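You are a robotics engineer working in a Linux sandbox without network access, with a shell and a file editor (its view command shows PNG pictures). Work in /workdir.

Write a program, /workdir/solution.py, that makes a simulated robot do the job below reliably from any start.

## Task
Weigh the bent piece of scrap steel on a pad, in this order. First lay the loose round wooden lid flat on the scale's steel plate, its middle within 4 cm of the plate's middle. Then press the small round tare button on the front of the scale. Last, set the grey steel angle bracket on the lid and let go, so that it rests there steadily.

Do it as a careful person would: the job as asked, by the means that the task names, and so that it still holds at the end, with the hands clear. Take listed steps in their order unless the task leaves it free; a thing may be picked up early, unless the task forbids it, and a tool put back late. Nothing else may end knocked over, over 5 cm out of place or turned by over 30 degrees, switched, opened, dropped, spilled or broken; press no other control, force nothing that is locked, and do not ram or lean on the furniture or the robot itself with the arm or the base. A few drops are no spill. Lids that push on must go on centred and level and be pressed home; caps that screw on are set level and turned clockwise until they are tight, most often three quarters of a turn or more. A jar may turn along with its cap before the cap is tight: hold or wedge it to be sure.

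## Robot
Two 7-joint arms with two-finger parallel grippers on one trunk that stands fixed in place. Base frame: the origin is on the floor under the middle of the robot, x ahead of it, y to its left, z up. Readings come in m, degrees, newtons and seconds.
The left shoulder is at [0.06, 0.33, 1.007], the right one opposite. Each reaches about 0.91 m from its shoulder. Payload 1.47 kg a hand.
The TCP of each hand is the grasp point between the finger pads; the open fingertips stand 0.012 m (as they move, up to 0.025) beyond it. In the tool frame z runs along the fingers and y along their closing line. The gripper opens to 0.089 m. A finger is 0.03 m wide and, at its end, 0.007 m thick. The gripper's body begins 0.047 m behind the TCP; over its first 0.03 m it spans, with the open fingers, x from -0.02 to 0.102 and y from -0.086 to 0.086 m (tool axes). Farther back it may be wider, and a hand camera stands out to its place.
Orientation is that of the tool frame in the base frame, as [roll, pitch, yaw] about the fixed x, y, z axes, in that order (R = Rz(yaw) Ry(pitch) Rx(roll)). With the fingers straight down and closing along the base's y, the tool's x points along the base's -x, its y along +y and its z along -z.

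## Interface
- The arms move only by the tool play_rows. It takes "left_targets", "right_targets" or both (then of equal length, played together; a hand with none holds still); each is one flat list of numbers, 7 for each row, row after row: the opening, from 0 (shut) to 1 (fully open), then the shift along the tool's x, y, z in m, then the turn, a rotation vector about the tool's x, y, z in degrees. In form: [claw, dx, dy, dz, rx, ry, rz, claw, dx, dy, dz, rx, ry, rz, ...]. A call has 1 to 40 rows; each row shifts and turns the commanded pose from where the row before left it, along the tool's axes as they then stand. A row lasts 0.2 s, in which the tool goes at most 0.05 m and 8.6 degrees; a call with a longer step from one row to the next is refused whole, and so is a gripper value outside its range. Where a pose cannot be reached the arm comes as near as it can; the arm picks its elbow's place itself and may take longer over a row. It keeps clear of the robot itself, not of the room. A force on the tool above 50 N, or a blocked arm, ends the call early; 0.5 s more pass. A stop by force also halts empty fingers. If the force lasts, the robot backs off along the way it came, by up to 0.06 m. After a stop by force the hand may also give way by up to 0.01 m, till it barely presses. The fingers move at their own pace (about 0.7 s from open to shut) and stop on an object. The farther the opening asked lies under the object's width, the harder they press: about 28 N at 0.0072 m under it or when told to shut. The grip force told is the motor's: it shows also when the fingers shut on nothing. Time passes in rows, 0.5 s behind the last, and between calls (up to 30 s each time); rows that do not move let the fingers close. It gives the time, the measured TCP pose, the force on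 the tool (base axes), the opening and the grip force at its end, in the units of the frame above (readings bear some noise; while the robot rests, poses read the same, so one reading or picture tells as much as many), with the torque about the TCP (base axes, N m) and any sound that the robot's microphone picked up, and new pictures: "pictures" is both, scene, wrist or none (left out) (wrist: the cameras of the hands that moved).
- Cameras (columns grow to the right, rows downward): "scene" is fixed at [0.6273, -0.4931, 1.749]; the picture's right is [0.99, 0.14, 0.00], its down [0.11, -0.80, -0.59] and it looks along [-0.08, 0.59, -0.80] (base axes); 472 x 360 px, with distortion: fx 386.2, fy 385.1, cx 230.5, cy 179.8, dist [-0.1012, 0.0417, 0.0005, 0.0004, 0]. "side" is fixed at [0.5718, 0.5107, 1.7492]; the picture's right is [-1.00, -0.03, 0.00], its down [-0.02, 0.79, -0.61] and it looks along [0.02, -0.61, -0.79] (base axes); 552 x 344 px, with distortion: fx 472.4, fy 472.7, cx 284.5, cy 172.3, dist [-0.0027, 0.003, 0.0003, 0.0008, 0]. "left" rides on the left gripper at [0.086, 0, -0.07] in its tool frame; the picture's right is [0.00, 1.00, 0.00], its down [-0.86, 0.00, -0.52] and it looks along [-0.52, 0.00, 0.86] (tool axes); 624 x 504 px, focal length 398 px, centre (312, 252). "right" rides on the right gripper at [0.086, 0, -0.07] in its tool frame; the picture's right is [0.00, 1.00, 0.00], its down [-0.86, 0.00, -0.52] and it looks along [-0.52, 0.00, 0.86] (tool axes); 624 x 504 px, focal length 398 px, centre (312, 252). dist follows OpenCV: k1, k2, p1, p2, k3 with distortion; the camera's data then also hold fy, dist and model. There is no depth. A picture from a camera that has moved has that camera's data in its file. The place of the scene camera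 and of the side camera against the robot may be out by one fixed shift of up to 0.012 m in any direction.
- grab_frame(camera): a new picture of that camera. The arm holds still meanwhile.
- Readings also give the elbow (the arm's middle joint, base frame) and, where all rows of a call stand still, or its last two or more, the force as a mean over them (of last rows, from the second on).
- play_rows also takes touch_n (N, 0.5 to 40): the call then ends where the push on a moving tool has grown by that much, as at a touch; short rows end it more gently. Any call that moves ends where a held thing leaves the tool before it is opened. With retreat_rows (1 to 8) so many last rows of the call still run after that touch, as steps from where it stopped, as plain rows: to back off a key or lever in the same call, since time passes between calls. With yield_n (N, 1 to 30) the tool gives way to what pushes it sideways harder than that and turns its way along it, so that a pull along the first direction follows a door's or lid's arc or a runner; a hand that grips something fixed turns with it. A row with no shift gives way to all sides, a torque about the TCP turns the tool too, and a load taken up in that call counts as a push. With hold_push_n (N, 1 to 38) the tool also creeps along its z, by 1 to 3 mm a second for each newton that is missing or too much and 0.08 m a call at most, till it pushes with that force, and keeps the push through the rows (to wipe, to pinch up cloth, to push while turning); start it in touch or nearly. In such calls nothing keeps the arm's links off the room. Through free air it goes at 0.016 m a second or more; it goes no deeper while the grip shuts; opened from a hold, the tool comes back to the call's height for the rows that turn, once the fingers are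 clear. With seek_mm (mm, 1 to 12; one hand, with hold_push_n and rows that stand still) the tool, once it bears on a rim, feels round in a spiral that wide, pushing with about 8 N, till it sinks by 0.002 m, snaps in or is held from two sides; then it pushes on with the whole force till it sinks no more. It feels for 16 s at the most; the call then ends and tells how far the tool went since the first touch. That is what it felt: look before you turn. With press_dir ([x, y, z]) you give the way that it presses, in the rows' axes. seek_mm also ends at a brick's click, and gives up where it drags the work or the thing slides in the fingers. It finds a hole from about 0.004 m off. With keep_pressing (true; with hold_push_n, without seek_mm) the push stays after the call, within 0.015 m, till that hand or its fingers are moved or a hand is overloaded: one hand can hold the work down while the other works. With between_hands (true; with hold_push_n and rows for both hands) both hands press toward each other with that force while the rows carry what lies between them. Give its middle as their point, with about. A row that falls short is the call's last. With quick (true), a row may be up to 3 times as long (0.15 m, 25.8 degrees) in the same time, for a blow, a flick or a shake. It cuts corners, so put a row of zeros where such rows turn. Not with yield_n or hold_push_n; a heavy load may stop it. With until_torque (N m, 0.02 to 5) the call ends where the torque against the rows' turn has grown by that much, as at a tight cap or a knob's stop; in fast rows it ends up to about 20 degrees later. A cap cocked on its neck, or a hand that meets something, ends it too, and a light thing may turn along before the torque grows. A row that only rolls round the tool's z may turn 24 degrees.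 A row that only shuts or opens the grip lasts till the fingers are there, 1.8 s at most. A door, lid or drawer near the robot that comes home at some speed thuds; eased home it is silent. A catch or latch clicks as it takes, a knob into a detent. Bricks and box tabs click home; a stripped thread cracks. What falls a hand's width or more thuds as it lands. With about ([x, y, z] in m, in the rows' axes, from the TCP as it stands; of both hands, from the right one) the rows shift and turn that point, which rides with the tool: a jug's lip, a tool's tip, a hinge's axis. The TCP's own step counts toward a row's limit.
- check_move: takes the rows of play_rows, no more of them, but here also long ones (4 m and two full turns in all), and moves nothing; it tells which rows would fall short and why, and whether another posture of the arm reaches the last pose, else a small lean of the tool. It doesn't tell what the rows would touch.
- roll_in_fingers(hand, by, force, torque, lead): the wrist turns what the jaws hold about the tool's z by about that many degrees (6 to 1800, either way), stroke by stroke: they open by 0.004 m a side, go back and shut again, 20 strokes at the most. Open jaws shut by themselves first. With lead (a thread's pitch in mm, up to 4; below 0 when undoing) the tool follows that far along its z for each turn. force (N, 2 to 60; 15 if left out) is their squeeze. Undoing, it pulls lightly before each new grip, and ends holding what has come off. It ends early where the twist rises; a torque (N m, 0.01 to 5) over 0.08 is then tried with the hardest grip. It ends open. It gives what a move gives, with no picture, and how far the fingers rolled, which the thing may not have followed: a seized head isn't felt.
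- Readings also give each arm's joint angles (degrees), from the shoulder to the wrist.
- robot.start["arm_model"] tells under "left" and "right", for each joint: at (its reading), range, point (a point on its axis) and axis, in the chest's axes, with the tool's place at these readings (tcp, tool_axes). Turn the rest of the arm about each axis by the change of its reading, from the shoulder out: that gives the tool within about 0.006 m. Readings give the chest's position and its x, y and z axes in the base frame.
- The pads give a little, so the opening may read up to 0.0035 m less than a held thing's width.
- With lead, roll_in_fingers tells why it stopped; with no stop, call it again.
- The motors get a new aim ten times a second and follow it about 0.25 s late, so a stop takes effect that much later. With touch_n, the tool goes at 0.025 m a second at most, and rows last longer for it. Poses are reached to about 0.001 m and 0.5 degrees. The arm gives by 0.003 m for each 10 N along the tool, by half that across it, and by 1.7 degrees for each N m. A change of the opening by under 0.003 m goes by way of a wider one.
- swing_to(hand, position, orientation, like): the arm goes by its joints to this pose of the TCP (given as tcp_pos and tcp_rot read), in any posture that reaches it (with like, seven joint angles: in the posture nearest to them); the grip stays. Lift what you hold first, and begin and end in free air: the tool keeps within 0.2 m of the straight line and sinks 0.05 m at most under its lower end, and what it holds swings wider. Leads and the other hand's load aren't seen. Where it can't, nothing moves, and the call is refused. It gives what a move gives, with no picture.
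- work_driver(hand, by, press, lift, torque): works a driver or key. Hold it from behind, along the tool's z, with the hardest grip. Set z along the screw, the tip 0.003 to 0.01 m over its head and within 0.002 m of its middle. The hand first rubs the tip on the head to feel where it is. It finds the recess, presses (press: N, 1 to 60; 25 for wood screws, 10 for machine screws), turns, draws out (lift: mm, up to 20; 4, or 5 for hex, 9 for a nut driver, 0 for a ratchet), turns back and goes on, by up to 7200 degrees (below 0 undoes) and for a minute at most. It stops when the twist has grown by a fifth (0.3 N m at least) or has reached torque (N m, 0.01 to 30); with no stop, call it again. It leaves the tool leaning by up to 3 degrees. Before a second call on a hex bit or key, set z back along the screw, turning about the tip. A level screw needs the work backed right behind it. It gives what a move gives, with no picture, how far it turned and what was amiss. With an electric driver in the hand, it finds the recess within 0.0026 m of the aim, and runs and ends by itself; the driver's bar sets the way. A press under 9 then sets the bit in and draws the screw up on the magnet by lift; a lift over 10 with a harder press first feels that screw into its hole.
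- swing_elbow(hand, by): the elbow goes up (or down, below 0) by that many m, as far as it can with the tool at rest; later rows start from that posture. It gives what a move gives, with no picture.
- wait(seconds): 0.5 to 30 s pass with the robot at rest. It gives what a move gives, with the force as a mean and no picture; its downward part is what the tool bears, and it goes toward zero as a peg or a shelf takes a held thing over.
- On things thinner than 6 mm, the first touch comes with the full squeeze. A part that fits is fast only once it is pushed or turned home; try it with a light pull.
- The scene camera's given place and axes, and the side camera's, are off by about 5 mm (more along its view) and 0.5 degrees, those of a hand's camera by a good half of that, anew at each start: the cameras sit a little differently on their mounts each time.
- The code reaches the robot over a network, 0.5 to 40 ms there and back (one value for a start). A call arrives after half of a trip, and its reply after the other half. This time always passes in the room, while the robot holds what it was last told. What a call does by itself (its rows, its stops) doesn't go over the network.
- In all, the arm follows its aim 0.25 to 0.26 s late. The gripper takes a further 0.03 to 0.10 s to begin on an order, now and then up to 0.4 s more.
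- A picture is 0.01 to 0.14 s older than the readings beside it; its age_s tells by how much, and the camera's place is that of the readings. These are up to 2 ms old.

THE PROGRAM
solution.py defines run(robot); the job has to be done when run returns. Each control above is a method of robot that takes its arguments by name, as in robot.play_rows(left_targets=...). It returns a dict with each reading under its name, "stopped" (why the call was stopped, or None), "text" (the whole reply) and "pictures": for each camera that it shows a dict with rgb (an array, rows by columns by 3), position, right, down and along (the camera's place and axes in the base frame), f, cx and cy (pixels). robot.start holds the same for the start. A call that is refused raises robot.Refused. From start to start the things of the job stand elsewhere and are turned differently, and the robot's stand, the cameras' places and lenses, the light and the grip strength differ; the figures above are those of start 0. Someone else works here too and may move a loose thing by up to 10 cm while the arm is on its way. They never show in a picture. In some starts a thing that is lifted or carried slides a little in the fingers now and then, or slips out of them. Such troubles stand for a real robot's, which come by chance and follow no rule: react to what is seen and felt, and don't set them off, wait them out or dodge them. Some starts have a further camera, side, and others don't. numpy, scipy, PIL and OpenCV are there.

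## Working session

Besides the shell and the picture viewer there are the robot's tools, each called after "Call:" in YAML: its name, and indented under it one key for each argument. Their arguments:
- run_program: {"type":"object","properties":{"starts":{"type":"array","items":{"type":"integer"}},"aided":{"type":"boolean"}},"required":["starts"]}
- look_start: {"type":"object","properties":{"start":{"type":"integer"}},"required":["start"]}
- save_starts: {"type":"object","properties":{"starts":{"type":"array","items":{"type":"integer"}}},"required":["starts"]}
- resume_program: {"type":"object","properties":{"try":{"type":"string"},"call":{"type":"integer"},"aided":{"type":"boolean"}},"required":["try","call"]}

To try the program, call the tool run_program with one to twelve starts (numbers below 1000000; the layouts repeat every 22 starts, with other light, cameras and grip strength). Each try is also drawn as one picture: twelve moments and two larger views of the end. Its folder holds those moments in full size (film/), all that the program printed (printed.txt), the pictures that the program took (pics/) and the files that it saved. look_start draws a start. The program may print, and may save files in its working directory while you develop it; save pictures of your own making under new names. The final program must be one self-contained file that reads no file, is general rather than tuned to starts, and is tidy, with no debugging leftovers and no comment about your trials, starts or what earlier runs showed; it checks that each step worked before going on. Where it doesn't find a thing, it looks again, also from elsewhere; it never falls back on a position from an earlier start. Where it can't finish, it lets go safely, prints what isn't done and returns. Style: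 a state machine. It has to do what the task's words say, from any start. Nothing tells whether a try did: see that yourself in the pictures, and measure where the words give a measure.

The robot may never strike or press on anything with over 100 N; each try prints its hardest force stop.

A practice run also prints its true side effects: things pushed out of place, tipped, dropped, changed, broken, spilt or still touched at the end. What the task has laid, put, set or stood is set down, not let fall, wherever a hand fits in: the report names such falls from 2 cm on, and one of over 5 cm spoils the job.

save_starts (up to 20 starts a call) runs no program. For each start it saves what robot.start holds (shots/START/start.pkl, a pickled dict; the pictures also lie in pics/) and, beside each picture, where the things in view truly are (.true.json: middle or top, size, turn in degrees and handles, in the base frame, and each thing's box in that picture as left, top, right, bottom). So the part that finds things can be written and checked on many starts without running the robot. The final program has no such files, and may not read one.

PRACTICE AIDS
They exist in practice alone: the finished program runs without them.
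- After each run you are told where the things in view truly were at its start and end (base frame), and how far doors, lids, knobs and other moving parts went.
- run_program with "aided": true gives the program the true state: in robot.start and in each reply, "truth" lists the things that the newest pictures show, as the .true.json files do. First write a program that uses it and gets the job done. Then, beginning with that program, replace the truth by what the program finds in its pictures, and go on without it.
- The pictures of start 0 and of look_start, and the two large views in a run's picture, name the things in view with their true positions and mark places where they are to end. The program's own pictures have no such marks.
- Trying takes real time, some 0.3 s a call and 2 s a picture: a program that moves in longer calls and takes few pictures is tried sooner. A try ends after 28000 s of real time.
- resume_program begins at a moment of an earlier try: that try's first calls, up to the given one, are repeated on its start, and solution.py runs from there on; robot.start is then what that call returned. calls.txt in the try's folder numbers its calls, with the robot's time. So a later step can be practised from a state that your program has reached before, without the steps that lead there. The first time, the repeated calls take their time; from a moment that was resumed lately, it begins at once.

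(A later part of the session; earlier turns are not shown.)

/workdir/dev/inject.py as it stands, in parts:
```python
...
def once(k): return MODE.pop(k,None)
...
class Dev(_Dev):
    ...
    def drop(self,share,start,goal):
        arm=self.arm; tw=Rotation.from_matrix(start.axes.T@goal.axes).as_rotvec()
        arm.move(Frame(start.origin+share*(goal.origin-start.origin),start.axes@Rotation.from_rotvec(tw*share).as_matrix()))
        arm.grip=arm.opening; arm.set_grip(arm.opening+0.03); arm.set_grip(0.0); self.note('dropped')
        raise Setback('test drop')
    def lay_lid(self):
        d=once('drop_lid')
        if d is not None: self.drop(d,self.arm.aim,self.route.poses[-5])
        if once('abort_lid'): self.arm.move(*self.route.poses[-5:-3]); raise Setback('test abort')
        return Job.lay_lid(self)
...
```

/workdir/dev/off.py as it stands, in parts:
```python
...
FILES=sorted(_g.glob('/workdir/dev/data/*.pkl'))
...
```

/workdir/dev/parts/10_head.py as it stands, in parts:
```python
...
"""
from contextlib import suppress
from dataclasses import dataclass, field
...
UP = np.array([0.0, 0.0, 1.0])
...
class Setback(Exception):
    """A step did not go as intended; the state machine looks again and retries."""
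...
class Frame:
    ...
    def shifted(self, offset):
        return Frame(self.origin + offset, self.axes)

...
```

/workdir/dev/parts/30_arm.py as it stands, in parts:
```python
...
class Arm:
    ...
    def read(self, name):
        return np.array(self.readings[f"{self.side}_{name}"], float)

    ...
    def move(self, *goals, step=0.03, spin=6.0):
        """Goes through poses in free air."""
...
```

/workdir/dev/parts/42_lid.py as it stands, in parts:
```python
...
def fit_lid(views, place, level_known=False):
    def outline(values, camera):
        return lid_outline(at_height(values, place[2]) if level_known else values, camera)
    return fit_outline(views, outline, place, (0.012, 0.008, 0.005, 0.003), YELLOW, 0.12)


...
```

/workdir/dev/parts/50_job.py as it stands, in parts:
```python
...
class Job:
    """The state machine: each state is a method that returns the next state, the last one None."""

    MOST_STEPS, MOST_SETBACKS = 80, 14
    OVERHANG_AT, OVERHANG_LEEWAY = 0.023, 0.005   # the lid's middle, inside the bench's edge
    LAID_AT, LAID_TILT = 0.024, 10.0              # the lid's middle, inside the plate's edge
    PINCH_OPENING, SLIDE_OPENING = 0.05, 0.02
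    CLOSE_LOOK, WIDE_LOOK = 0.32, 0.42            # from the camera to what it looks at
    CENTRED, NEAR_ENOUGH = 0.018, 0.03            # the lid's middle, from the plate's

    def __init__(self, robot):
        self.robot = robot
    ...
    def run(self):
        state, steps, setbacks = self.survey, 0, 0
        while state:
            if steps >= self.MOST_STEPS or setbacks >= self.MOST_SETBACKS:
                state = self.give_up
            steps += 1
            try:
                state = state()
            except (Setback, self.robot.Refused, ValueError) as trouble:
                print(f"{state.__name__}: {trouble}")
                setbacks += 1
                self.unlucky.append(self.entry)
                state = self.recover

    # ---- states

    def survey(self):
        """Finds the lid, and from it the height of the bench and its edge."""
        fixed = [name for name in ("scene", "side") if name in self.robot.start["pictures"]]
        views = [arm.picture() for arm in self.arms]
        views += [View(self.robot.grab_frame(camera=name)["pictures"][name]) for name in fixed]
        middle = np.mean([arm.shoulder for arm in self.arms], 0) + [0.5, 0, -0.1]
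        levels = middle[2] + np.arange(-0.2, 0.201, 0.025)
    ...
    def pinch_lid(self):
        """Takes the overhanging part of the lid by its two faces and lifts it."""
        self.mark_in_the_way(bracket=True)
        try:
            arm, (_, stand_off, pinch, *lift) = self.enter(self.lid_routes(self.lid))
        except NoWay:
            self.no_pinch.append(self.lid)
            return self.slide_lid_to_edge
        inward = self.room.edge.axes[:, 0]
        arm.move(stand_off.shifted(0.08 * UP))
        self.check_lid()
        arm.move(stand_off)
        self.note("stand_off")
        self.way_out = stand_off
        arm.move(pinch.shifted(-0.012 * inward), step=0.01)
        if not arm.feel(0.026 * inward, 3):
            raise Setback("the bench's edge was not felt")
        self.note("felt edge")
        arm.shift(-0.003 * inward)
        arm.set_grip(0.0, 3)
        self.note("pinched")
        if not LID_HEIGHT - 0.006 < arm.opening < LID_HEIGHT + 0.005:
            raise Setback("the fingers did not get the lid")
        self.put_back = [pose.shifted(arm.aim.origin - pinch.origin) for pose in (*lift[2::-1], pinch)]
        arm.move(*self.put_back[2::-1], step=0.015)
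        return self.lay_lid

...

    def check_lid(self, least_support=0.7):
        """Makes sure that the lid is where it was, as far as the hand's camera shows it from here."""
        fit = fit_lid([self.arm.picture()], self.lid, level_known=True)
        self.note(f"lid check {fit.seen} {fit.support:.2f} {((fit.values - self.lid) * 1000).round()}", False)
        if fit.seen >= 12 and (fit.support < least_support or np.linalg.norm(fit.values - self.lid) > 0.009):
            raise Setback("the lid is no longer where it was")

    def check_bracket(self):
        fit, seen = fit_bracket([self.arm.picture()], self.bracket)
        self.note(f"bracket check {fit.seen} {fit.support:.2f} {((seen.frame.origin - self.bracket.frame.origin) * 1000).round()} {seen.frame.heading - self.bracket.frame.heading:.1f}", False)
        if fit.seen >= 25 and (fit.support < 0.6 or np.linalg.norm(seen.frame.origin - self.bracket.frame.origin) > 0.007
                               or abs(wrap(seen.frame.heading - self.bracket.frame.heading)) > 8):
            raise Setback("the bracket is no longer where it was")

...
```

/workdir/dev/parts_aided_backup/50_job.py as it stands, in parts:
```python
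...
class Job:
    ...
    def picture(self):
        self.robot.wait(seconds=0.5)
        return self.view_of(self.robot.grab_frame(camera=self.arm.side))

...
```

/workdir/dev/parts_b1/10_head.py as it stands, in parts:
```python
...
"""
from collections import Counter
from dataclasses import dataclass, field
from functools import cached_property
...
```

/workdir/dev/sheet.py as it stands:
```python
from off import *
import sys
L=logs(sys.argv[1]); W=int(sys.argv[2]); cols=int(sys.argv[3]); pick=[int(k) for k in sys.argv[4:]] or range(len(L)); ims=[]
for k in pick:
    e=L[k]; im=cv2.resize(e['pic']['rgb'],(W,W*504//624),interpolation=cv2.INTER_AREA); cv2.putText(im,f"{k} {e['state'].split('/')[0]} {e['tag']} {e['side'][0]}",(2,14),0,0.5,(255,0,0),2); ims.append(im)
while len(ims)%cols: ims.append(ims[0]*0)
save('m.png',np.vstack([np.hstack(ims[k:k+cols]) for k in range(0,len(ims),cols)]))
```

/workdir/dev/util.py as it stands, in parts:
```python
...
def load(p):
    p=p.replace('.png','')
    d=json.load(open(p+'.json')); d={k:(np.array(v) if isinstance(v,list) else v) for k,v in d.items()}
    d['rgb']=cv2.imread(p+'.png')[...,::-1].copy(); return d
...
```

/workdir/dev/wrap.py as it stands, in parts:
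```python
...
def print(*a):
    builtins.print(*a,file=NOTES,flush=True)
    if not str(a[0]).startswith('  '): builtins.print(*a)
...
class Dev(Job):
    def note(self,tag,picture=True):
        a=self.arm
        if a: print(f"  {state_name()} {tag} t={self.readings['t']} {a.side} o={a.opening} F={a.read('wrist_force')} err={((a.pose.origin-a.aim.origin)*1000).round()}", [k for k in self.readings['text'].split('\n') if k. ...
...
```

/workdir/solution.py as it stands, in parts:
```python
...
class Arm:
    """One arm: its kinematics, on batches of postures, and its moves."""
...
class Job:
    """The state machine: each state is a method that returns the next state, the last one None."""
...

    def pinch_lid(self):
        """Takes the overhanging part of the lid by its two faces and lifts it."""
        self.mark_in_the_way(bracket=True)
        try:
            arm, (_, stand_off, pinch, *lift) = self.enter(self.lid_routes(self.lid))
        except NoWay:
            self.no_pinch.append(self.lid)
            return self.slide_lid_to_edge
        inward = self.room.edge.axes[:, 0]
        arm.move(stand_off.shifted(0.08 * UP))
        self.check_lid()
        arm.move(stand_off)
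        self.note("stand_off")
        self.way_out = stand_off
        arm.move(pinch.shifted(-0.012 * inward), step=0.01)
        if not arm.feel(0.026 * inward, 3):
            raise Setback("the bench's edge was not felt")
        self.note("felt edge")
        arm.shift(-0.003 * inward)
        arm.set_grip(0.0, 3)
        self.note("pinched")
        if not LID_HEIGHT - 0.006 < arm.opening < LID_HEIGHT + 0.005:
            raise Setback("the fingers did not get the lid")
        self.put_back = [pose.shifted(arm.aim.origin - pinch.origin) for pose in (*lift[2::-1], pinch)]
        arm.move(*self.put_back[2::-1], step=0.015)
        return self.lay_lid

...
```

Call:
run_program:
  starts: [220,227,221,240]
  aided: true

```text
start 220: the program ran to its end; ended at 486 s after 302 calls; force stops 0; side effects: none; picture: runs/021_start220/film.png
truly, at the start (base frame, m): lid middle [0.51, -0.15, 0.913], turned 90.0 degrees; sample scale pan top [0.83, 0.07, 1.005], turned -90.0 degrees; sample scale tare button middle [0.666, 0.01, 0.964], slid to -0.0 (shut 0.0, open 0.002); steel angle bracket middle [0.502, 0.115, 0.922], turned 34.0 degrees; sponge middle [0.49, 0.0, 0.916]; batch ticket middle [0.5, -0.3, 0.9], turned -94.0 degrees
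truly, at the end (base frame, m): lid middle [0.831, 0.072, 1.018], turned 89.0 degrees; sample scale pan top [0.83, 0.07, 1.005], turned -90.0 degrees; sample scale tare button middle [0.666, 0.01, 0.964], slid to -0.0 (shut 0.0, open 0.002); steel angle bracket middle [0.833, 0.073, 1.053], turned 72.0 degrees
truly, parts that move: sample scale tare button slides from 0 (shut) to 2 (open) mm: -0 at the start, -0 to 2 on the way, -0 at the end; spray bottle trigger turns from 0 (shut) to 20 (open) degrees: -0 at the start, -0 to -0 on the way, -0 at the end; left sample bench drawer slides from 0 (shut) to 415 (open) mm: 0 at the start, 0 to 0 on the way, 0 at the end
MODE {'lid_off': [0.02, -0.01], 'brk_off': [0.0, 0.03], 'abort_lid': 1, 'abort_brk': 1}
slide_lid_to_edge: the lid is no longer where it was
pinch_lid: the lid is no longer where it was
pinch_lid: the lid is no longer where it was
pinch_lid: the lid is no longer where it was
lay_lid: test abort
pick_bracket: the bracket is no longer where it was
set_bracket: test abort
Done: the lid is on the plate, the scale is tared and the bracket rests on the lid.
cpu 90 mount [1.0, 1.0]

start 227: the program ran to its end; ended at 1111 s after 915 calls; force stops 0; side effects: jar/cap is still touched; jar/cap was dropped, not set down; picture: runs/021_start227/film.png
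truly, at the start (base frame, m): lid middle [0.31, -0.1, 0.913], turned 90.0 degrees; sample scale pan top [0.63, 0.12, 1.005], turned -90.0 degrees; sample scale tare button middle [0.466, 0.06, 0.964], slid to -0.0 (shut 0.0, open 0.002); steel angle bracket middle [0.255, 0.166, 0.922], turned -162.0 degrees; sponge middle [0.29, 0.05, 0.916]; batch ticket middle [0.3, -0.25, 0.9], turned -94.0 degrees; rubber stamp middle [0.53, -0.17, 0.939], turned -90.0 degrees; spray bottle trigger middle [0.73, -0.113, 1.125], turned to -0.0 degrees (shut 0.0, open 20.0); sample scale middle [0.61, 0.12, 1.11], turned -90.0 degrees
truly, at the end (base frame, m): lid middle [0.079, -0.113, 0.753], turned 138.0 degrees; sample scale pan top [0.63, 0.12, 1.005], turned -90.0 degrees; sample scale tare button middle [0.466, 0.06, 0.964], slid to -0.0 (shut 0.0, open 0.002); steel angle bracket middle [0.255, 0.166, 0.922], turned -162.0 degrees; spray bottle trigger middle [0.73, -0.113, 1.125], turned to -0.0 degrees (shut 0.0, open 20.0); spray bottle middle [0.73, -0.15, 1.035], turned -90.0 degrees; sample scale middle [0.61, 0.12, 1.11], turned -90.0 degrees; rubber stamp middle [0.53, -0.17, 0.939], turned -90.0 degrees; sample jar middle [0.679, -0.317, 0.982], turned -130.0 degrees; measuring jug middle [0.33, -0.67, 0.972], turned -70.0 degrees; ink pad middle [0.51, -0.31, 0.908], turned -90.0 degrees; deionised water jug middle [0.47, -0.49, 0.999], turned -180.0 degrees
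truly, parts that move: sample scale tare button slides from 0 (shut) to 2 (open) mm: -0 at the start, -0 to -0 on the way, -0 at the end; spray bottle trigger turns from 0 (shut) to 20 (open) degrees: -0 at the start, -0 to -0 on the way, -0 at the end; left sample bench drawer slides from 0 (shut) to 415 (open) mm: 0 at the start, 0 to 0 on the way, 0 at the end; top tool cabinet drawer slides from 0 (shut) to 375 (open) mm: 0 at the start, 0 to 0 on the way, 0 at the end
MODE {'drop_lid': 0.0, 'drop_brk': 0.6}
lay_lid: test drop
find_lid: the lid is not to be seen
find_lid: the lid is not to be seen
find_lid: the lid is not to be seen
find_lid: the lid is not to be seen
find_lid: the lid is not to be seen
find_lid: the lid is not to be seen
find_lid: the lid is not to be seen
find_lid: the lid is not to be seen
find_lid: the lid is not to be seen
find_lid: the lid is not to be seen
find_lid: the lid is not to be seen
find_lid: the lid is not to be seen
find_lid: the lid is not to be seen
Not done: laying the lid in the plate's middle; pressing tare; setting the bracket on the lid.
cpu 152 mount [1.0, 1.0]

start 221: the program ran to its end; ended at 296 s after 195 calls; force stops 0; side effects: none; picture: runs/021_start221/film.png
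truly, at the start (base frame, m): lid middle [0.46, -0.25, 0.913], turned 90.0 degrees; sample scale pan top [0.78, -0.03, 1.005], turned -90.0 degrees; sample scale tare button middle [0.616, -0.09, 0.964], slid to -0.0 (shut 0.0, open 0.002); steel angle bracket middle [0.486, 0.056, 0.922], turned -126.0 degrees; sponge middle [0.44, -0.1, 0.916]; batch ticket middle [0.45, -0.4, 0.9], turned -94.0 degrees
truly, at the end (base frame, m): lid middle [0.78, -0.025, 1.018], turned 89.0 degrees; sample scale pan top [0.78, -0.03, 1.005], turned -90.0 degrees; sample scale tare button middle [0.616, -0.09, 0.964], slid to -0.0 (shut 0.0, open 0.002); steel angle bracket middle [0.778, -0.027, 1.053], turned -117.0 degrees; lid middle [0.62, -0.64, 1.09], turned -180.0 degrees
truly, parts that move: sample scale tare button slides from 0 (shut) to 2 (open) mm: -0 at the start, -0 to 2 on the way, -0 at the end; spray bottle trigger turns from 0 (shut) to 20 (open) degrees: -0 at the start, -0 to -0 on the way, -0 at the end; left sample bench drawer slides from 0 (shut) to 415 (open) mm: 0 at the start, 0 to 0 on the way, 0 at the end; top tool cabinet drawer slides from 0 (shut) to 375 (open) mm: 0 at the start, 0 to 0 on the way, 0 at the end
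MODE {'aside': 0.13, 'drop_brk': 0.0}
lane 0.23
set_bracket: test drop
Done: the lid is on the plate, the scale is tared and the bracket rests on the lid.
cpu 50 mount [1.0, 1.0]

start 240: the program ran to its end; ended at 902 s after 804 calls; force stops 0; side effects: jar/cap was dropped, not set down; jar/cap doesn't lie flat; lid was let fall 11 cm into its place; picture: runs/021_start240/film.png
truly, at the start (base frame, m): lid middle [0.51, -0.15, 0.913], turned 90.0 degrees; sample scale pan top [0.83, 0.07, 1.005], turned -90.0 degrees; sample scale tare button middle [0.666, 0.01, 0.964], slid to -0.0 (shut 0.0, open 0.002); steel angle bracket middle [0.557, 0.215, 0.922], turned 86.0 degrees; sponge middle [0.49, 0.0, 0.916]; batch ticket middle [0.5, -0.3, 0.9], turned -94.0 degrees
truly, at the end (base frame, m): lid middle [0.616, -0.034, 0.944], turned 79.0 degrees; sample scale pan top [0.83, 0.07, 1.005], turned -90.0 degrees; sample scale tare button middle [0.666, 0.01, 0.964], slid to -0.0 (shut 0.0, open 0.002); steel angle bracket middle [0.557, 0.215, 0.922], turned 86.0 degrees; sponge middle [0.49, 0.0, 0.916]; rubber stamp middle [0.73, -0.22, 0.939], turned -90.0 degrees; batch ticket middle [0.5, -0.3, 0.9], turned -94.0 degrees; sample scale middle [0.81, 0.07, 1.11], turned -90.0 degrees; spray bottle trigger middle [0.93, -0.163, 1.125], turned to -0.0 degrees (shut 0.0, open 20.0); ink pad middle [0.71, -0.36, 0.908], turned -90.0 degrees; spray bottle middle [0.93, -0.2, 1.035], turned -90.0 degrees
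truly, parts that move: sample scale tare button slides from 0 (shut) to 2 (open) mm: -0 at the start, -0 to -0 on the way, -0 at the end; spray bottle trigger turns from 0 (shut) to 20 (open) degrees: -0 at the start, -0 to -0 on the way, -0 at the end; left sample bench drawer slides from 0 (shut) to 415 (open) mm: 0 at the start, 0 to 0 on the way, 0 at the end
MODE {'drop_lid': 0.5, 'drop_brk': 0.9}
lay_lid: test drop
find_lid: the lid is not to be seen
find_lid: the lid is not to be seen
find_lid: the lid is not to be seen
slide_lid_to_edge: the lid is no longer where it was
find_lid: the lid is not to be seen
find_lid: the lid is not to be seen
find_lid: the lid is not to be seen
find_lid: the lid is not to be seen
find_lid: the lid is not to be seen
find_lid: the lid is not to be seen
find_lid: the lid is not to be seen
find_lid: the lid is not to be seen
find_lid: the lid is not to be seen
Not done: laying the lid in the plate's middle; pressing tare; setting the bracket on the lid.
cpu 129 mount [1.0, 1.0]
```

```bash
cd /workdir/runs; grep -h "lid check" 021_start*/notes.txt | cut -c1-80 | sort | head -60; grep -h "BRK\|dropped" 021_start221/notes.txt | cut -c1-150
```

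```text
  centre_lid/slide_lid/slide_lid/check_lid lid check 22 1.00 [-1.  0.  0.] t=130
  centre_lid/slide_lid/slide_lid/check_lid lid check 24 1.00 [-0. -0.  0.] t=276
  centre_lid/slide_lid/slide_lid/check_lid lid check 29 1.00 [-0. -0.  0.] t=283
  centre_lid/slide_lid/slide_lid/check_lid lid check 30 1.00 [-1.  0.  0.] t=136
  centre_lid/slide_lid/slide_lid/check_lid lid check 72 1.00 [-0.  0.  0.] t=127
  centre_lid/slide_lid/slide_lid/check_lid lid check 72 1.00 [1. 0. 0.] t=273.1 
  check/check_lid lid check 72 0.94 [0. 1. 0.] t=482.2 left o=0.0886 F=[-0.4  0.
  check/check_lid lid check 72 1.00 [1. 1. 0.] t=291.6 left o=0.0888 F=[-0.1  0.
  pinch_lid/check_lid lid check 51 0.71 [ 0. -0.  0.] t=93.6 left o=0.0496 F=[-0
  pinch_lid/check_lid lid check 53 0.60 [ 4. -0.  0.] t=129.4 left o=0.0497 F=[ 
  pinch_lid/check_lid lid check 53 0.60 [ 4. -0.  0.] t=150.7 left o=0.0499 F=[0
  pinch_lid/check_lid lid check 53 0.62 [ 4. -0.  0.] t=108.9 left o=0.05 F=[-0.
  pinch_lid/check_lid lid check 60 1.00 [-2.  1.  0.] t=107.2 right o=0.05 F=[0.
  pinch_lid/check_lid lid check 66 1.00 [ 1. -2.  0.] t=176.9 left o=0.0502 F=[-
  pinch_lid/check_lid lid check 68 1.00 [ 1. -2.  0.] t=233.1 left o=0.0496 F=[0
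  pinch_lid/check_lid lid check 72 0.71 [-2.  1.  0.] t=89.5 right o=0.05 F=[-0.
  set_bracket/set_bracket/check_lid lid check 45 0.96 [1. 1. 0.] t=268.7 left o=
  set_bracket/set_bracket/check_lid lid check 49 0.88 [-1.  0.  0.] t=458.8 left
  slide_lid_to_edge/slide_lid/slide_lid/check_lid lid check 46 0.91 [-0.  1.  0.
  slide_lid_to_edge/slide_lid/slide_lid/check_lid lid check 59 0.95 [-1.  1.  0.
  slide_lid_to_edge/slide_lid/slide_lid/check_lid lid check 72 0.99 [-1.  0.  0.
  slide_lid_to_edge/slide_lid_to_edge/slide_lid/slide_lid/check_lid lid check 29
  slide_lid_to_edge/slide_lid_to_edge/slide_lid/slide_lid/check_lid lid check 31
  slide_lid_to_edge/slide_lid_to_edge/slide_lid/slide_lid/check_lid lid check 32
  slide_lid_to_edge/slide_lid_to_edge/slide_lid/slide_lid/check_lid lid check 39
  slide_lid_to_edge/slide_lid_to_edge/slide_lid/slide_lid/check_lid lid check 40
  slide_lid_to_edge/slide_lid_to_edge/slide_lid/slide_lid/check_lid lid check 42
  slide_lid_to_edge/slide_lid_to_edge/slide_lid/slide_lid/check_lid lid check 72
  slide_lid_to_edge/slide_lid_to_edge/slide_lid/slide_lid/check_lid lid check 72
  slide_lid_to_edge/slide_lid_to_edge/slide_lid/slide_lid/check_lid lid check 72
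  slide_lid_to_edge/slide_lid_to_edge/slide_lid/slide_lid/check_lid lid check 72
  slide_lid_to_edge/slide_lid_to_edge/slide_lid/slide_lid/check_lid lid check 72
  find_scale/search/see_bracket BRK (np.True_, array([0.4876, 0.057 , 0.901 ])) (-126, 0) true ([0.486, 0.056, 0.922], -126.0, 0) t=34.3 right o=0.088
  find_bracket/search/see_bracket BRK (np.True_, array([0.4876, 0.0563, 0.901 ])) (-126, 0) true ([0.486, 0.056, 0.922], -126.0, 0) t=177.1 right o=0.
  set_bracket dropped t=209.2 right o=0.0001 F=[ 0.3 -0.5  1. ] err=[ 0.  0. -1.] 
  find_bracket/search/see_bracket BRK (np.True_, array([0.4892, 0.0576, 0.901 ])) (-114, 0) true ([0.489, 0.059, 0.922], -115.0, 0) t=235.3 left o=0.0
  find_bracket/search/see_bracket BRK (np.True_, array([ 0.7782, -0.0282,  1.031 ])) (-117, 0) true ([0.778, -0.027, 1.053], -117.0, 0) t=285.4 left o
```

View /workdir/runs/021_start240/film.png

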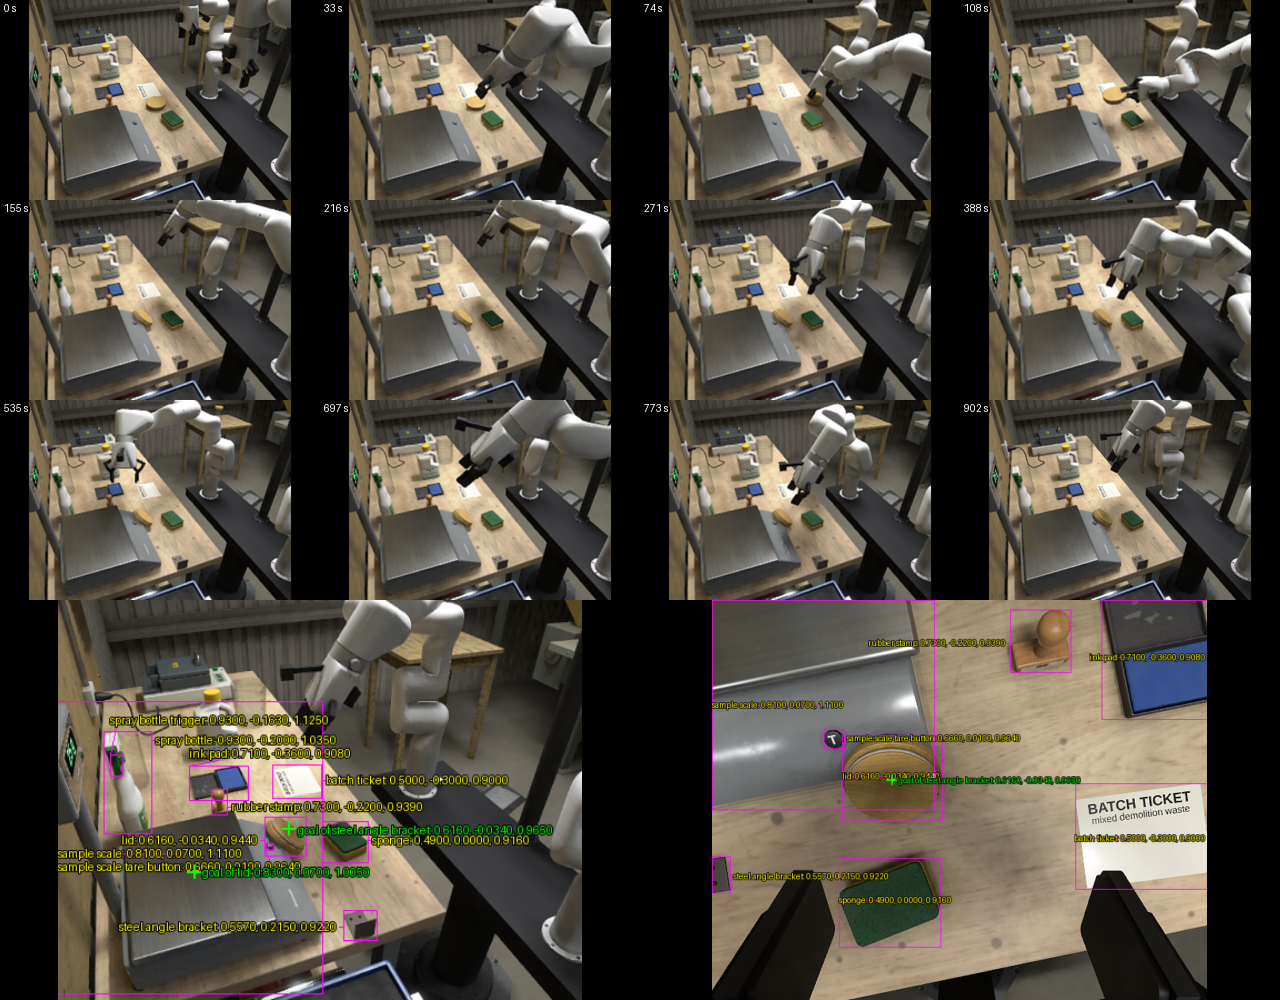

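```bash
cd /workdir/dev; cat > x4.py <<'E'
from off import *
import sys
names=set()
for f in (sys.argv[1:] or FILES):
    L=pickle.load(open(f,'rb')); o=f[-12:-4]; last={}
    for e in L:
        for t in e['truth'] or []:
            nm=t['name']+str(t.get('size',[0])[0]); names.add(t['name']); c=np.array(t.get('centre',t.get('top'))); l=last.get(nm); last[nm]=c
            if l is not None and np.linalg.norm(c-l)>0.004 and not (t['name'] in('lid','steel angle bracket') and c[2]>0.93) and not(t['name']=='lid' and 0.09<np.linalg.norm(c-l)<0.14 and e['state'].startswith(('find_lid','pinch'))): o+=f" | {nm} {e['state']} {(c-l).round(3)}"
    if '|' in o: print(o)
print(names)
E
python3 x4.py | cut -c1-400
python3 - <<'E'
def rep(a,b,n=1):
    global s
    assert s.count(a)>=1,a
    s=s.replace(a,b) if n==0 else s.replace(a,b,n)
def between(a,b,new):
    global s
    i=s.index(a); j=s.index(b,i); s=s[:i]+new+s[j:]
p='parts/50_job.py'; s=open(p).read()
between('    def check_lid(','    def check_bracket(','''    def check_lid(self, least_support=0.7, from_above=True):
        """Makes sure that the lid is where it was, as far as the hand's camera shows it from here."""
        fit = fit_lid([self.arm.picture()], self.lid, level_known=from_above)
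        self.note(f"lid check {fit.seen} {fit.support:.2f} {((fit.values - self.lid) * 1000).round()}", False)
        moved = np.linalg.norm(fit.values - self.lid) > (0.009 if from_above else 0.015)
        if fit.seen >= 12 and (moved or fit.support < least_support):
            raise Setback("the lid is no longer where it was")

''')
rep('''        arm.move(stand_off.shifted(0.08 * UP))
        self.check_lid()''','''        arm.move(stand_off.shifted(0.08 * UP))
        self.check_lid(0.55, from_above=False)''')
between('        state, steps, setbacks =','    # ---- states','''        state, steps, setbacks = self.survey, 0, Counter()
        while state:
            if steps >= self.MOST_STEPS or max(setbacks.values(), default=0) >= self.MOST_TRIES:
                state = self.give_up
            steps += 1
            try:
                state = state()
            except (Setback, self.robot.Refused, ValueError) as trouble:
                print(f"{state.__name__}: {trouble}")
                setbacks[state] += 1
                self.unlucky.append(self.entry)
                state = self.recover

''')
rep("MOST_STEPS, MOST_SETBACKS = 80, 14","MOST_STEPS, MOST_TRIES = 120, 7               # states run in all; setbacks in any one state")
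open(p,'w').write(s)
p='parts/10_head.py'; s=open(p).read()
rep("from contextlib","from collections import Counter\nfrom contextlib")
open(p,'w').write(s)
E
grep -h "pinch_lid/check_lid" ../runs/01[789]*/notes.txt ../runs/020*/notes.txt | cut -c22-58 | sort -k4 | head -8
```

```text
{'spray bottle trigger', 'lid', 'left sample bench drawer', 'sample scale', 'sample jar', 'batch ticket', 'deionised water jug', 'spray bottle', 'measuring jug', 'ink pad', 'rubber stamp', 'sample scale tare button', 'sponge', 'sample scale pan', 'steel angle bracket'}
 lid check 72 0.86 [-0.  4.  3.] t=10
 lid check 72 0.89 [-1.  1.  0.] t=86
 lid check 72 0.89 [-1.  3.  2.] t=90
 lid check 72 0.89 [0. 1. 1.] t=94.0 
 lid check 56 0.91 [-3. -4.  2.] t=83
 lid check 72 0.92 [-1.  2.  2.] t=85
 lid check 51 0.92 [-6. -1.  3.] t=86
 lid check 49 0.94 [-6. -1.  3.] t=84
```

```bash
cd /workdir/dev; python3 - <<'E'
s=open('inject.py').read()
s=s.replace('''    def lay_lid(self):
''','''    def pinch_lid(self):
        if not once('early'): return Job.pinch_lid(self)
        job=self; mv=Arm.move
        def move(arm,*goals,**k):
            if job.put_back:
                Arm.move=mv; job.drop(1.0,arm.aim,goals[0])
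            mv(arm,*goals,**k)
        Arm.move=move
        return Job.pinch_lid(self)
    def lay_lid(self):
''')
open('inject.py','w').write(s)
E
cat parts/*.py wrap.py inject.py > ../solution.py
echo '[{"aside":0.12,"drop_brk":0.5},{"early":1,"drop_brk":0.8},{"aside":0.04,"drop_brk":1.0},{"aside":-0.08,"drop_brk":0.3}]' > modes.json
```

```text
(no output)
```

Call:
run_program:
  starts: [249,271,293,315]
  aided: true

```text
start 249: the program ran to its end; ended at 413 s after 254 calls; force stops 0; side effects: none; picture: runs/022_start249/film.png
truly, at the start (base frame, m): lid middle [0.31, -0.1, 0.913], turned 90.0 degrees; sample scale pan top [0.63, 0.12, 1.005], turned -90.0 degrees; sample scale tare button middle [0.466, 0.06, 0.964], slid to -0.0 (shut 0.0, open 0.002); steel angle bracket middle [0.255, 0.166, 0.922], turned -162.0 degrees; sponge middle [0.29, 0.05, 0.916]; sample scale middle [0.61, 0.12, 1.11], turned -90.0 degrees; batch ticket middle [0.3, -0.25, 0.9], turned -94.0 degrees; rubber stamp middle [0.53, -0.17, 0.939], turned -90.0 degrees
truly, at the end (base frame, m): lid middle [0.627, 0.125, 1.018], turned 89.0 degrees; sample scale pan top [0.63, 0.12, 1.005], turned -90.0 degrees; sample scale tare button middle [0.466, 0.06, 0.964], slid to -0.0 (shut 0.0, open 0.002); steel angle bracket middle [0.628, 0.125, 1.053], turned 104.0 degrees; lid middle [0.47, -0.49, 1.09], turned -180.0 degrees; measuring jug middle [0.33, -0.67, 0.972], turned -70.0 degrees; deionised water jug middle [0.47, -0.49, 0.999], turned -180.0 degrees
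truly, parts that move: sample scale tare button slides from 0 (shut) to 2 (open) mm: -0 at the start, -0 to 2 on the way, -0 at the end; spray bottle trigger turns from 0 (shut) to 20 (open) degrees: -0 at the start, -0 to -0 on the way, -0 at the end; left sample bench drawer slides from 0 (shut) to 415 (open) mm: 0 at the start, 0 to 0 on the way, 0 at the end
MODE {'early': 1, 'drop_brk': 0.8}
pinch_lid: test drop
set_bracket: test drop
Done: the lid is on the plate, the scale is tared and the bracket rests on the lid.
cpu 100 mount [1.0, 1.0]

start 271: the program ran to its end; ended at 397 s after 227 calls; force stops 0; side effects: none; picture: runs/022_start271/film.png
truly, at the start (base frame, m): lid middle [0.31, -0.1, 0.913], turned 90.0 degrees; sample scale pan top [0.63, 0.12, 1.005], turned -90.0 degrees; sample scale tare button middle [0.466, 0.06, 0.964], slid to -0.0 (shut 0.0, open 0.002); steel angle bracket middle [0.255, 0.166, 0.922], turned -162.0 degrees; rubber stamp middle [0.53, -0.17, 0.939], turned -90.0 degrees; batch ticket middle [0.3, -0.25, 0.9], turned -94.0 degrees; sponge middle [0.29, 0.05, 0.916]; spray bottle trigger middle [0.73, -0.113, 1.125], turned to -0.0 degrees (shut 0.0, open 20.0); ink pad middle [0.51, -0.31, 0.908], turned -90.0 degrees; lid middle [0.47, -0.49, 1.09], turned -180.0 degrees; sample scale middle [0.61, 0.12, 1.11], turned -90.0 degrees; spray bottle middle [0.73, -0.15, 1.035], turned -90.0 degrees; sample jar middle [0.679, -0.317, 0.982], turned -130.0 degrees; deionised water jug middle [0.47, -0.49, 0.999], turned -180.0 degrees
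truly, at the end (base frame, m): lid middle [0.629, 0.12, 1.018], turned 88.0 degrees; sample scale pan top [0.63, 0.12, 1.005], turned -90.0 degrees; sample scale tare button middle [0.466, 0.06, 0.964], slid to -0.0 (shut 0.0, open 0.002); steel angle bracket middle [0.628, 0.121, 1.053], turned 45.0 degrees; lid middle [0.47, -0.49, 1.09], turned -180.0 degrees; measuring jug middle [0.33, -0.67, 0.972], turned -70.0 degrees; deionised water jug middle [0.47, -0.49, 0.999], turned -180.0 degrees
truly, parts that move: sample scale tare button slides from 0 (shut) to 2 (open) mm: -0 at the start, -0 to 2 on the way, -0 at the end; spray bottle trigger turns from 0 (shut) to 20 (open) degrees: -0 at the start, -0 to -0 on the way, -0 at the end; left sample bench drawer slides from 0 (shut) to 415 (open) mm: 0 at the start, 0 to 0 on the way, 0 at the end
MODE {'aside': 0.04, 'drop_brk': 1.0}
lane 0.11
set_bracket: test drop
Done: the lid is on the plate, the scale is tared and the bracket rests on the lid.
cpu 100 mount [1.0, 1.0]

start 293: the program ran to its end; ended at 360 s after 221 calls; force stops 0; side effects: none; picture: runs/022_start293/film.png
truly, at the start (base frame, m): lid middle [0.31, -0.1, 0.913], turned 90.0 degrees; sample scale pan top [0.63, 0.12, 1.005], turned -90.0 degrees; sample scale tare button middle [0.466, 0.06, 0.964], slid to -0.0 (shut 0.0, open 0.002); steel angle bracket middle [0.255, 0.166, 0.922], turned -162.0 degrees; sponge middle [0.29, 0.05, 0.916]; sample scale middle [0.61, 0.12, 1.11], turned -90.0 degrees; batch ticket middle [0.3, -0.25, 0.9], turned -94.0 degrees; rubber stamp middle [0.53, -0.17, 0.939], turned -90.0 degrees; spray bottle trigger middle [0.73, -0.113, 1.125], turned to -0.0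 degrees (shut 0.0, open 20.0); ink pad middle [0.51, -0.31, 0.908], turned -90.0 degrees
truly, at the end (base frame, m): lid middle [0.628, 0.125, 1.018], turned 87.0 degrees; sample scale pan top [0.63, 0.12, 1.005], turned -90.0 degrees; sample scale tare button middle [0.466, 0.06, 0.964], slid to -0.0 (shut 0.0, open 0.002); steel angle bracket middle [0.629, 0.123, 1.053], turned -136.0 degrees; lid middle [0.47, -0.49, 1.09], turned -180.0 degrees; measuring jug middle [0.33, -0.67, 0.972], turned -70.0 degrees; deionised water jug middle [0.47, -0.49, 0.999], turned -180.0 degrees
truly, parts that move: sample scale tare button slides from 0 (shut) to 2 (open) mm: -0 at the start, -0 to 2 on the way, -0 at the end; spray bottle trigger turns from 0 (shut) to 20 (open) degrees: -0 at the start, -0 to -0 on the way, -0 at the end; left sample bench drawer slides from 0 (shut) to 415 (open) mm: 0 at the start, 0 to 0 on the way, 0 at the end
MODE {'aside': -0.08, 'drop_brk': 0.3}
lane 0.13
set_bracket: test drop
Done: the lid is on the plate, the scale is tared and the bracket rests on the lid.
cpu 83 mount [1.0, 1.0]

start 315: the program ran to its end; ended at 238 s after 168 calls; force stops 0; side effects: none; picture: runs/022_start315/film.png
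truly, at the start (base frame, m): lid middle [0.31, -0.1, 0.913], turned 90.0 degrees; sample scale pan top [0.63, 0.12, 1.005], turned -90.0 degrees; sample scale tare button middle [0.466, 0.06, 0.964], slid to -0.0 (shut 0.0, open 0.002); steel angle bracket middle [0.255, 0.166, 0.922], turned -162.0 degrees; sponge middle [0.29, 0.05, 0.916]; rubber stamp middle [0.53, -0.17, 0.939], turned -90.0 degrees; sample scale middle [0.61, 0.12, 1.11], turned -90.0 degrees; spray bottle trigger middle [0.73, -0.113, 1.125], turned to -0.0 degrees (shut 0.0, open 20.0); batch ticket middle [0.3, -0.25, 0.9], turned -94.0 degrees; ink pad middle [0.51, -0.31, 0.908], turned -90.0 degrees; spray bottle middle [0.73, -0.15, 1.035], turned -90.0 degrees; lid middle [0.47, -0.49, 1.09], turned -180.0 degrees
truly, at the end (base frame, m): lid middle [0.203, 0.019, 0.913], turned 90.0 degrees; sample scale pan top [0.63, 0.12, 1.005], turned -90.0 degrees; sample scale tare button middle [0.466, 0.06, 0.964], slid to -0.0 (shut 0.0, open 0.002); steel angle bracket middle [0.255, 0.166, 0.922], turned -162.0 degrees; sponge middle [0.29, 0.05, 0.916]; batch ticket middle [0.3, -0.25, 0.9], turned -94.0 degrees
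truly, parts that move: sample scale tare button slides from 0 (shut) to 2 (open) mm: -0 at the start, -0 to -0 on the way, -0 at the end; spray bottle trigger turns from 0 (shut) to 20 (open) degrees: -0 at the start, -0 to -0 on the way, -0 at the end; left sample bench drawer slides from 0 (shut) to 415 (open) mm: 0 at the start, 0 to 0 on the way, 0 at the end
MODE {'aside': 0.12, 'drop_brk': 0.5}
lane 0.25
pinch_lid: the lid is no longer where it was
pinch_lid: the lid is no longer where it was
pinch_lid: the lid is no longer where it was
pinch_lid: the lid is no longer where it was
pinch_lid: the lid is no longer where it was
pinch_lid: the lid is no longer where it was
pinch_lid: the lid is no longer where it was
Not done: laying the lid in the plate's middle; pressing tare; setting the bracket on the lid.
cpu 35 mount [1.0, 1.0]
```

```bash
cd /workdir/dev; grep "lid check\|LID" ../runs/022_start315/notes.txt | cut -c1-140 | tail -8; grep -h "BRK\|n=.*best\|w=0" ../runs/022_start2{49,71,93}/notes.txt | grep "BRK\|pick" | cut -c1-150; python3 sheet.py ../runs/022_start315/log.pkl 500 3 13 15 18
```

```text
  find_lid/search/see_lid LID (True, array([0.2007, 0.0191, 0.9022])) true [0.203, 0.019, 0.913] tilt 0 edge 0.0224 t=161.1 right o=0.0886 F
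  pinch_lid/pinch_lid/check_lid lid check 40 0.85 [ -4. -16.  10.] t=168.3 right o=0.0501 F=[ 0.9 -0.6  0.1] err=[ 1. -1. -1.] 
  find_lid/search/see_lid LID (True, array([0.2008, 0.0191, 0.9027])) true [0.203, 0.019, 0.913] tilt 0 edge 0.0224 t=183.5 right o=0.0889 F
  pinch_lid/pinch_lid/check_lid lid check 30 0.73 [-32.  -4.  15.] t=190.1 right o=0.0499 F=[0.2 0.1 0.5] err=[ 0. -1. -0.] 
  find_lid/search/see_lid LID (True, array([0.201 , 0.0202, 0.9019])) true [0.203, 0.019, 0.913] tilt 0 edge 0.0223 t=203.1 right o=0.0886 F
  pinch_lid/pinch_lid/check_lid lid check 29 0.72 [-33.  -5.  16.] t=211.0 right o=0.0499 F=[ 0.3  0.2 -0.2] err=[-0.  0. -0.] 
  find_lid/search/see_lid LID (True, array([0.201 , 0.0203, 0.9019])) true [0.203, 0.019, 0.913] tilt 0 edge 0.0222 t=224.1 right o=0.0889 F
  pinch_lid/pinch_lid/check_lid lid check 40 0.85 [ -5. -17.  10.] t=233.2 right o=0.0499 F=[ 0.4 -0.7  0.1] err=[-1. -1.  1.] 
  find_scale/search/see_bracket BRK (np.True_, array([0.2557, 0.1644, 0.9012])) (-161, 0) true ([0.255, 0.166, 0.922], -162.0, 0) t=29.7 left o=0.0887
  find_bracket/search/see_bracket BRK (np.True_, array([0.2558, 0.1662, 0.9012])) (-161, 0) true ([0.255, 0.166, 0.922], -162.0, 0) t=274.7 right o=0.
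  pick_bracket/pick_bracket/enter/enter n=691 best=0.1 t=274.7 right o=0.0885 F=[-0.7 -0.5  0.2] err=[ 0. -1. -0.] 
  pick_bracket/pick_bracket/enter tilt=45 hd=109 w=0.002 t=292.9 right o=0.0885 F=[0.1 0.1 0. ] err=[-0.  0. -0.] 
  find_bracket/search/see_bracket BRK (np.False_, None) False true ([0.536, 0.133, 1.027], 126.0, 0) t=337.0 right o=0.0889 F=[0.3 0.4 0. ] err=[ 0. -
  find_bracket/search/see_bracket BRK (np.True_, array([0.5348, 0.1331, 1.0062])) (125, 0) true ([0.536, 0.133, 1.027], 126.0, 0) t=349.1 right o=0.08
  pick_bracket/pick_bracket/enter/enter n=781 best=0.2 t=349.1 right o=0.0889 F=[ 0.  -0.7  0.4] err=[-1.  0.  0.] 
  pick_bracket/pick_bracket/enter tilt=45 hd=35 w=0.002 t=364.2 right o=0.0889 F=[0.5 0.1 0.2] err=[0. 0. 0.] 
  find_bracket/search/see_bracket BRK (np.True_, array([0.628 , 0.1259, 1.0312])) (104, 0) true ([0.628, 0.125, 1.053], 104.0, 0) t=403.0 left o=0.088
  find_scale/search/see_bracket BRK (np.True_, array([0.2545, 0.1664, 0.9013])) (-162, 0) true ([0.255, 0.166, 0.922], -162.0, 0) t=30.2 left o=0.0888
  find_bracket/search/see_bracket BRK (np.True_, array([0.2543, 0.1675, 0.9013])) (-162, 0) true ([0.255, 0.166, 0.922], -162.0, 0) t=252.5 right o=0.
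  pick_bracket/pick_bracket/enter/enter n=562 best=0.1 t=252.5 right o=0.0884 F=[-0.4  0.2  0. ] err=[ 1. -0. -1.] 
  pick_bracket/pick_bracket/enter tilt=45 hd=108 w=0.002 t=268.6 right o=0.0884 F=[-0.4  0.2  0. ] err=[-0.  0. -0.] 
  find_bracket/search/see_bracket BRK (np.True_, array([0.2512, 0.1708, 0.9013])) (-163, 0) true ([0.254, 0.171, 0.922], -162.0, 0) t=325.0 left o=0.0
  pick_bracket/pick_bracket/enter/enter n=566 best=0.4 t=325.0 left o=0.0885 F=[-0.3 -0.1 -0.3] err=[ 0. -0.  0.] 
  pick_bracket/pick_bracket/enter tilt=20 hd=107 w=0.002 t=348.1 left o=0.0887 F=[-0.3 -0.2 -0.2] err=[-0. -0.  0.] 
  find_bracket/search/see_bracket BRK (np.True_, array([0.6283, 0.1206, 1.0313])) (45, 0) true ([0.628, 0.121, 1.053], 45.0, 0) t=387.8 left o=0.0884 
  find_scale/search/see_bracket BRK (np.True_, array([0.2552, 0.1641, 0.9011])) (-161, 0) true ([0.255, 0.166, 0.922], -162.0, 0) t=32.0 left o=0.0886
  find_bracket/search/see_bracket BRK (np.True_, array([0.2563, 0.1657, 0.9011])) (-161, 0) true ([0.255, 0.166, 0.922], -162.0, 0) t=230.1 right o=0.
  pick_bracket/pick_bracket/enter/enter n=654 best=0.1 t=230.1 right o=0.089 F=[ 0.5  0.7 -0.1] err=[ 1. -2. -0.] 
  pick_bracket/pick_bracket/enter tilt=45 hd=109 w=0.002 t=248.2 right o=0.089 F=[-0.1 -1.1 -0.6] err=[0. 0. 0.] 
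  find_bracket/search/see_bracket BRK (np.True_, array([0.366 , 0.1544, 0.9011])) (-179, 0) true ([0.367, 0.154, 0.922], -179.0, 0) t=293.8 left o=0.0
  pick_bracket/pick_bracket/enter/enter n=720 best=0.2 t=293.8 left o=0.0888 F=[-0.3  0.5  1.6] err=[-0.  1. -2.] 
  pick_bracket/pick_bracket/enter tilt=45 hd=-89 w=0.002 t=311.2 left o=0.0888 F=[-0.3 -0.3  0.1] err=[ 1. -0. -0.] 
  find_bracket/search/see_bracket BRK (np.True_, array([0.6291, 0.1216, 1.0311])) (-135, 0) true ([0.629, 0.123, 1.053], -136.0, 0) t=348.3 left o=0.0
```

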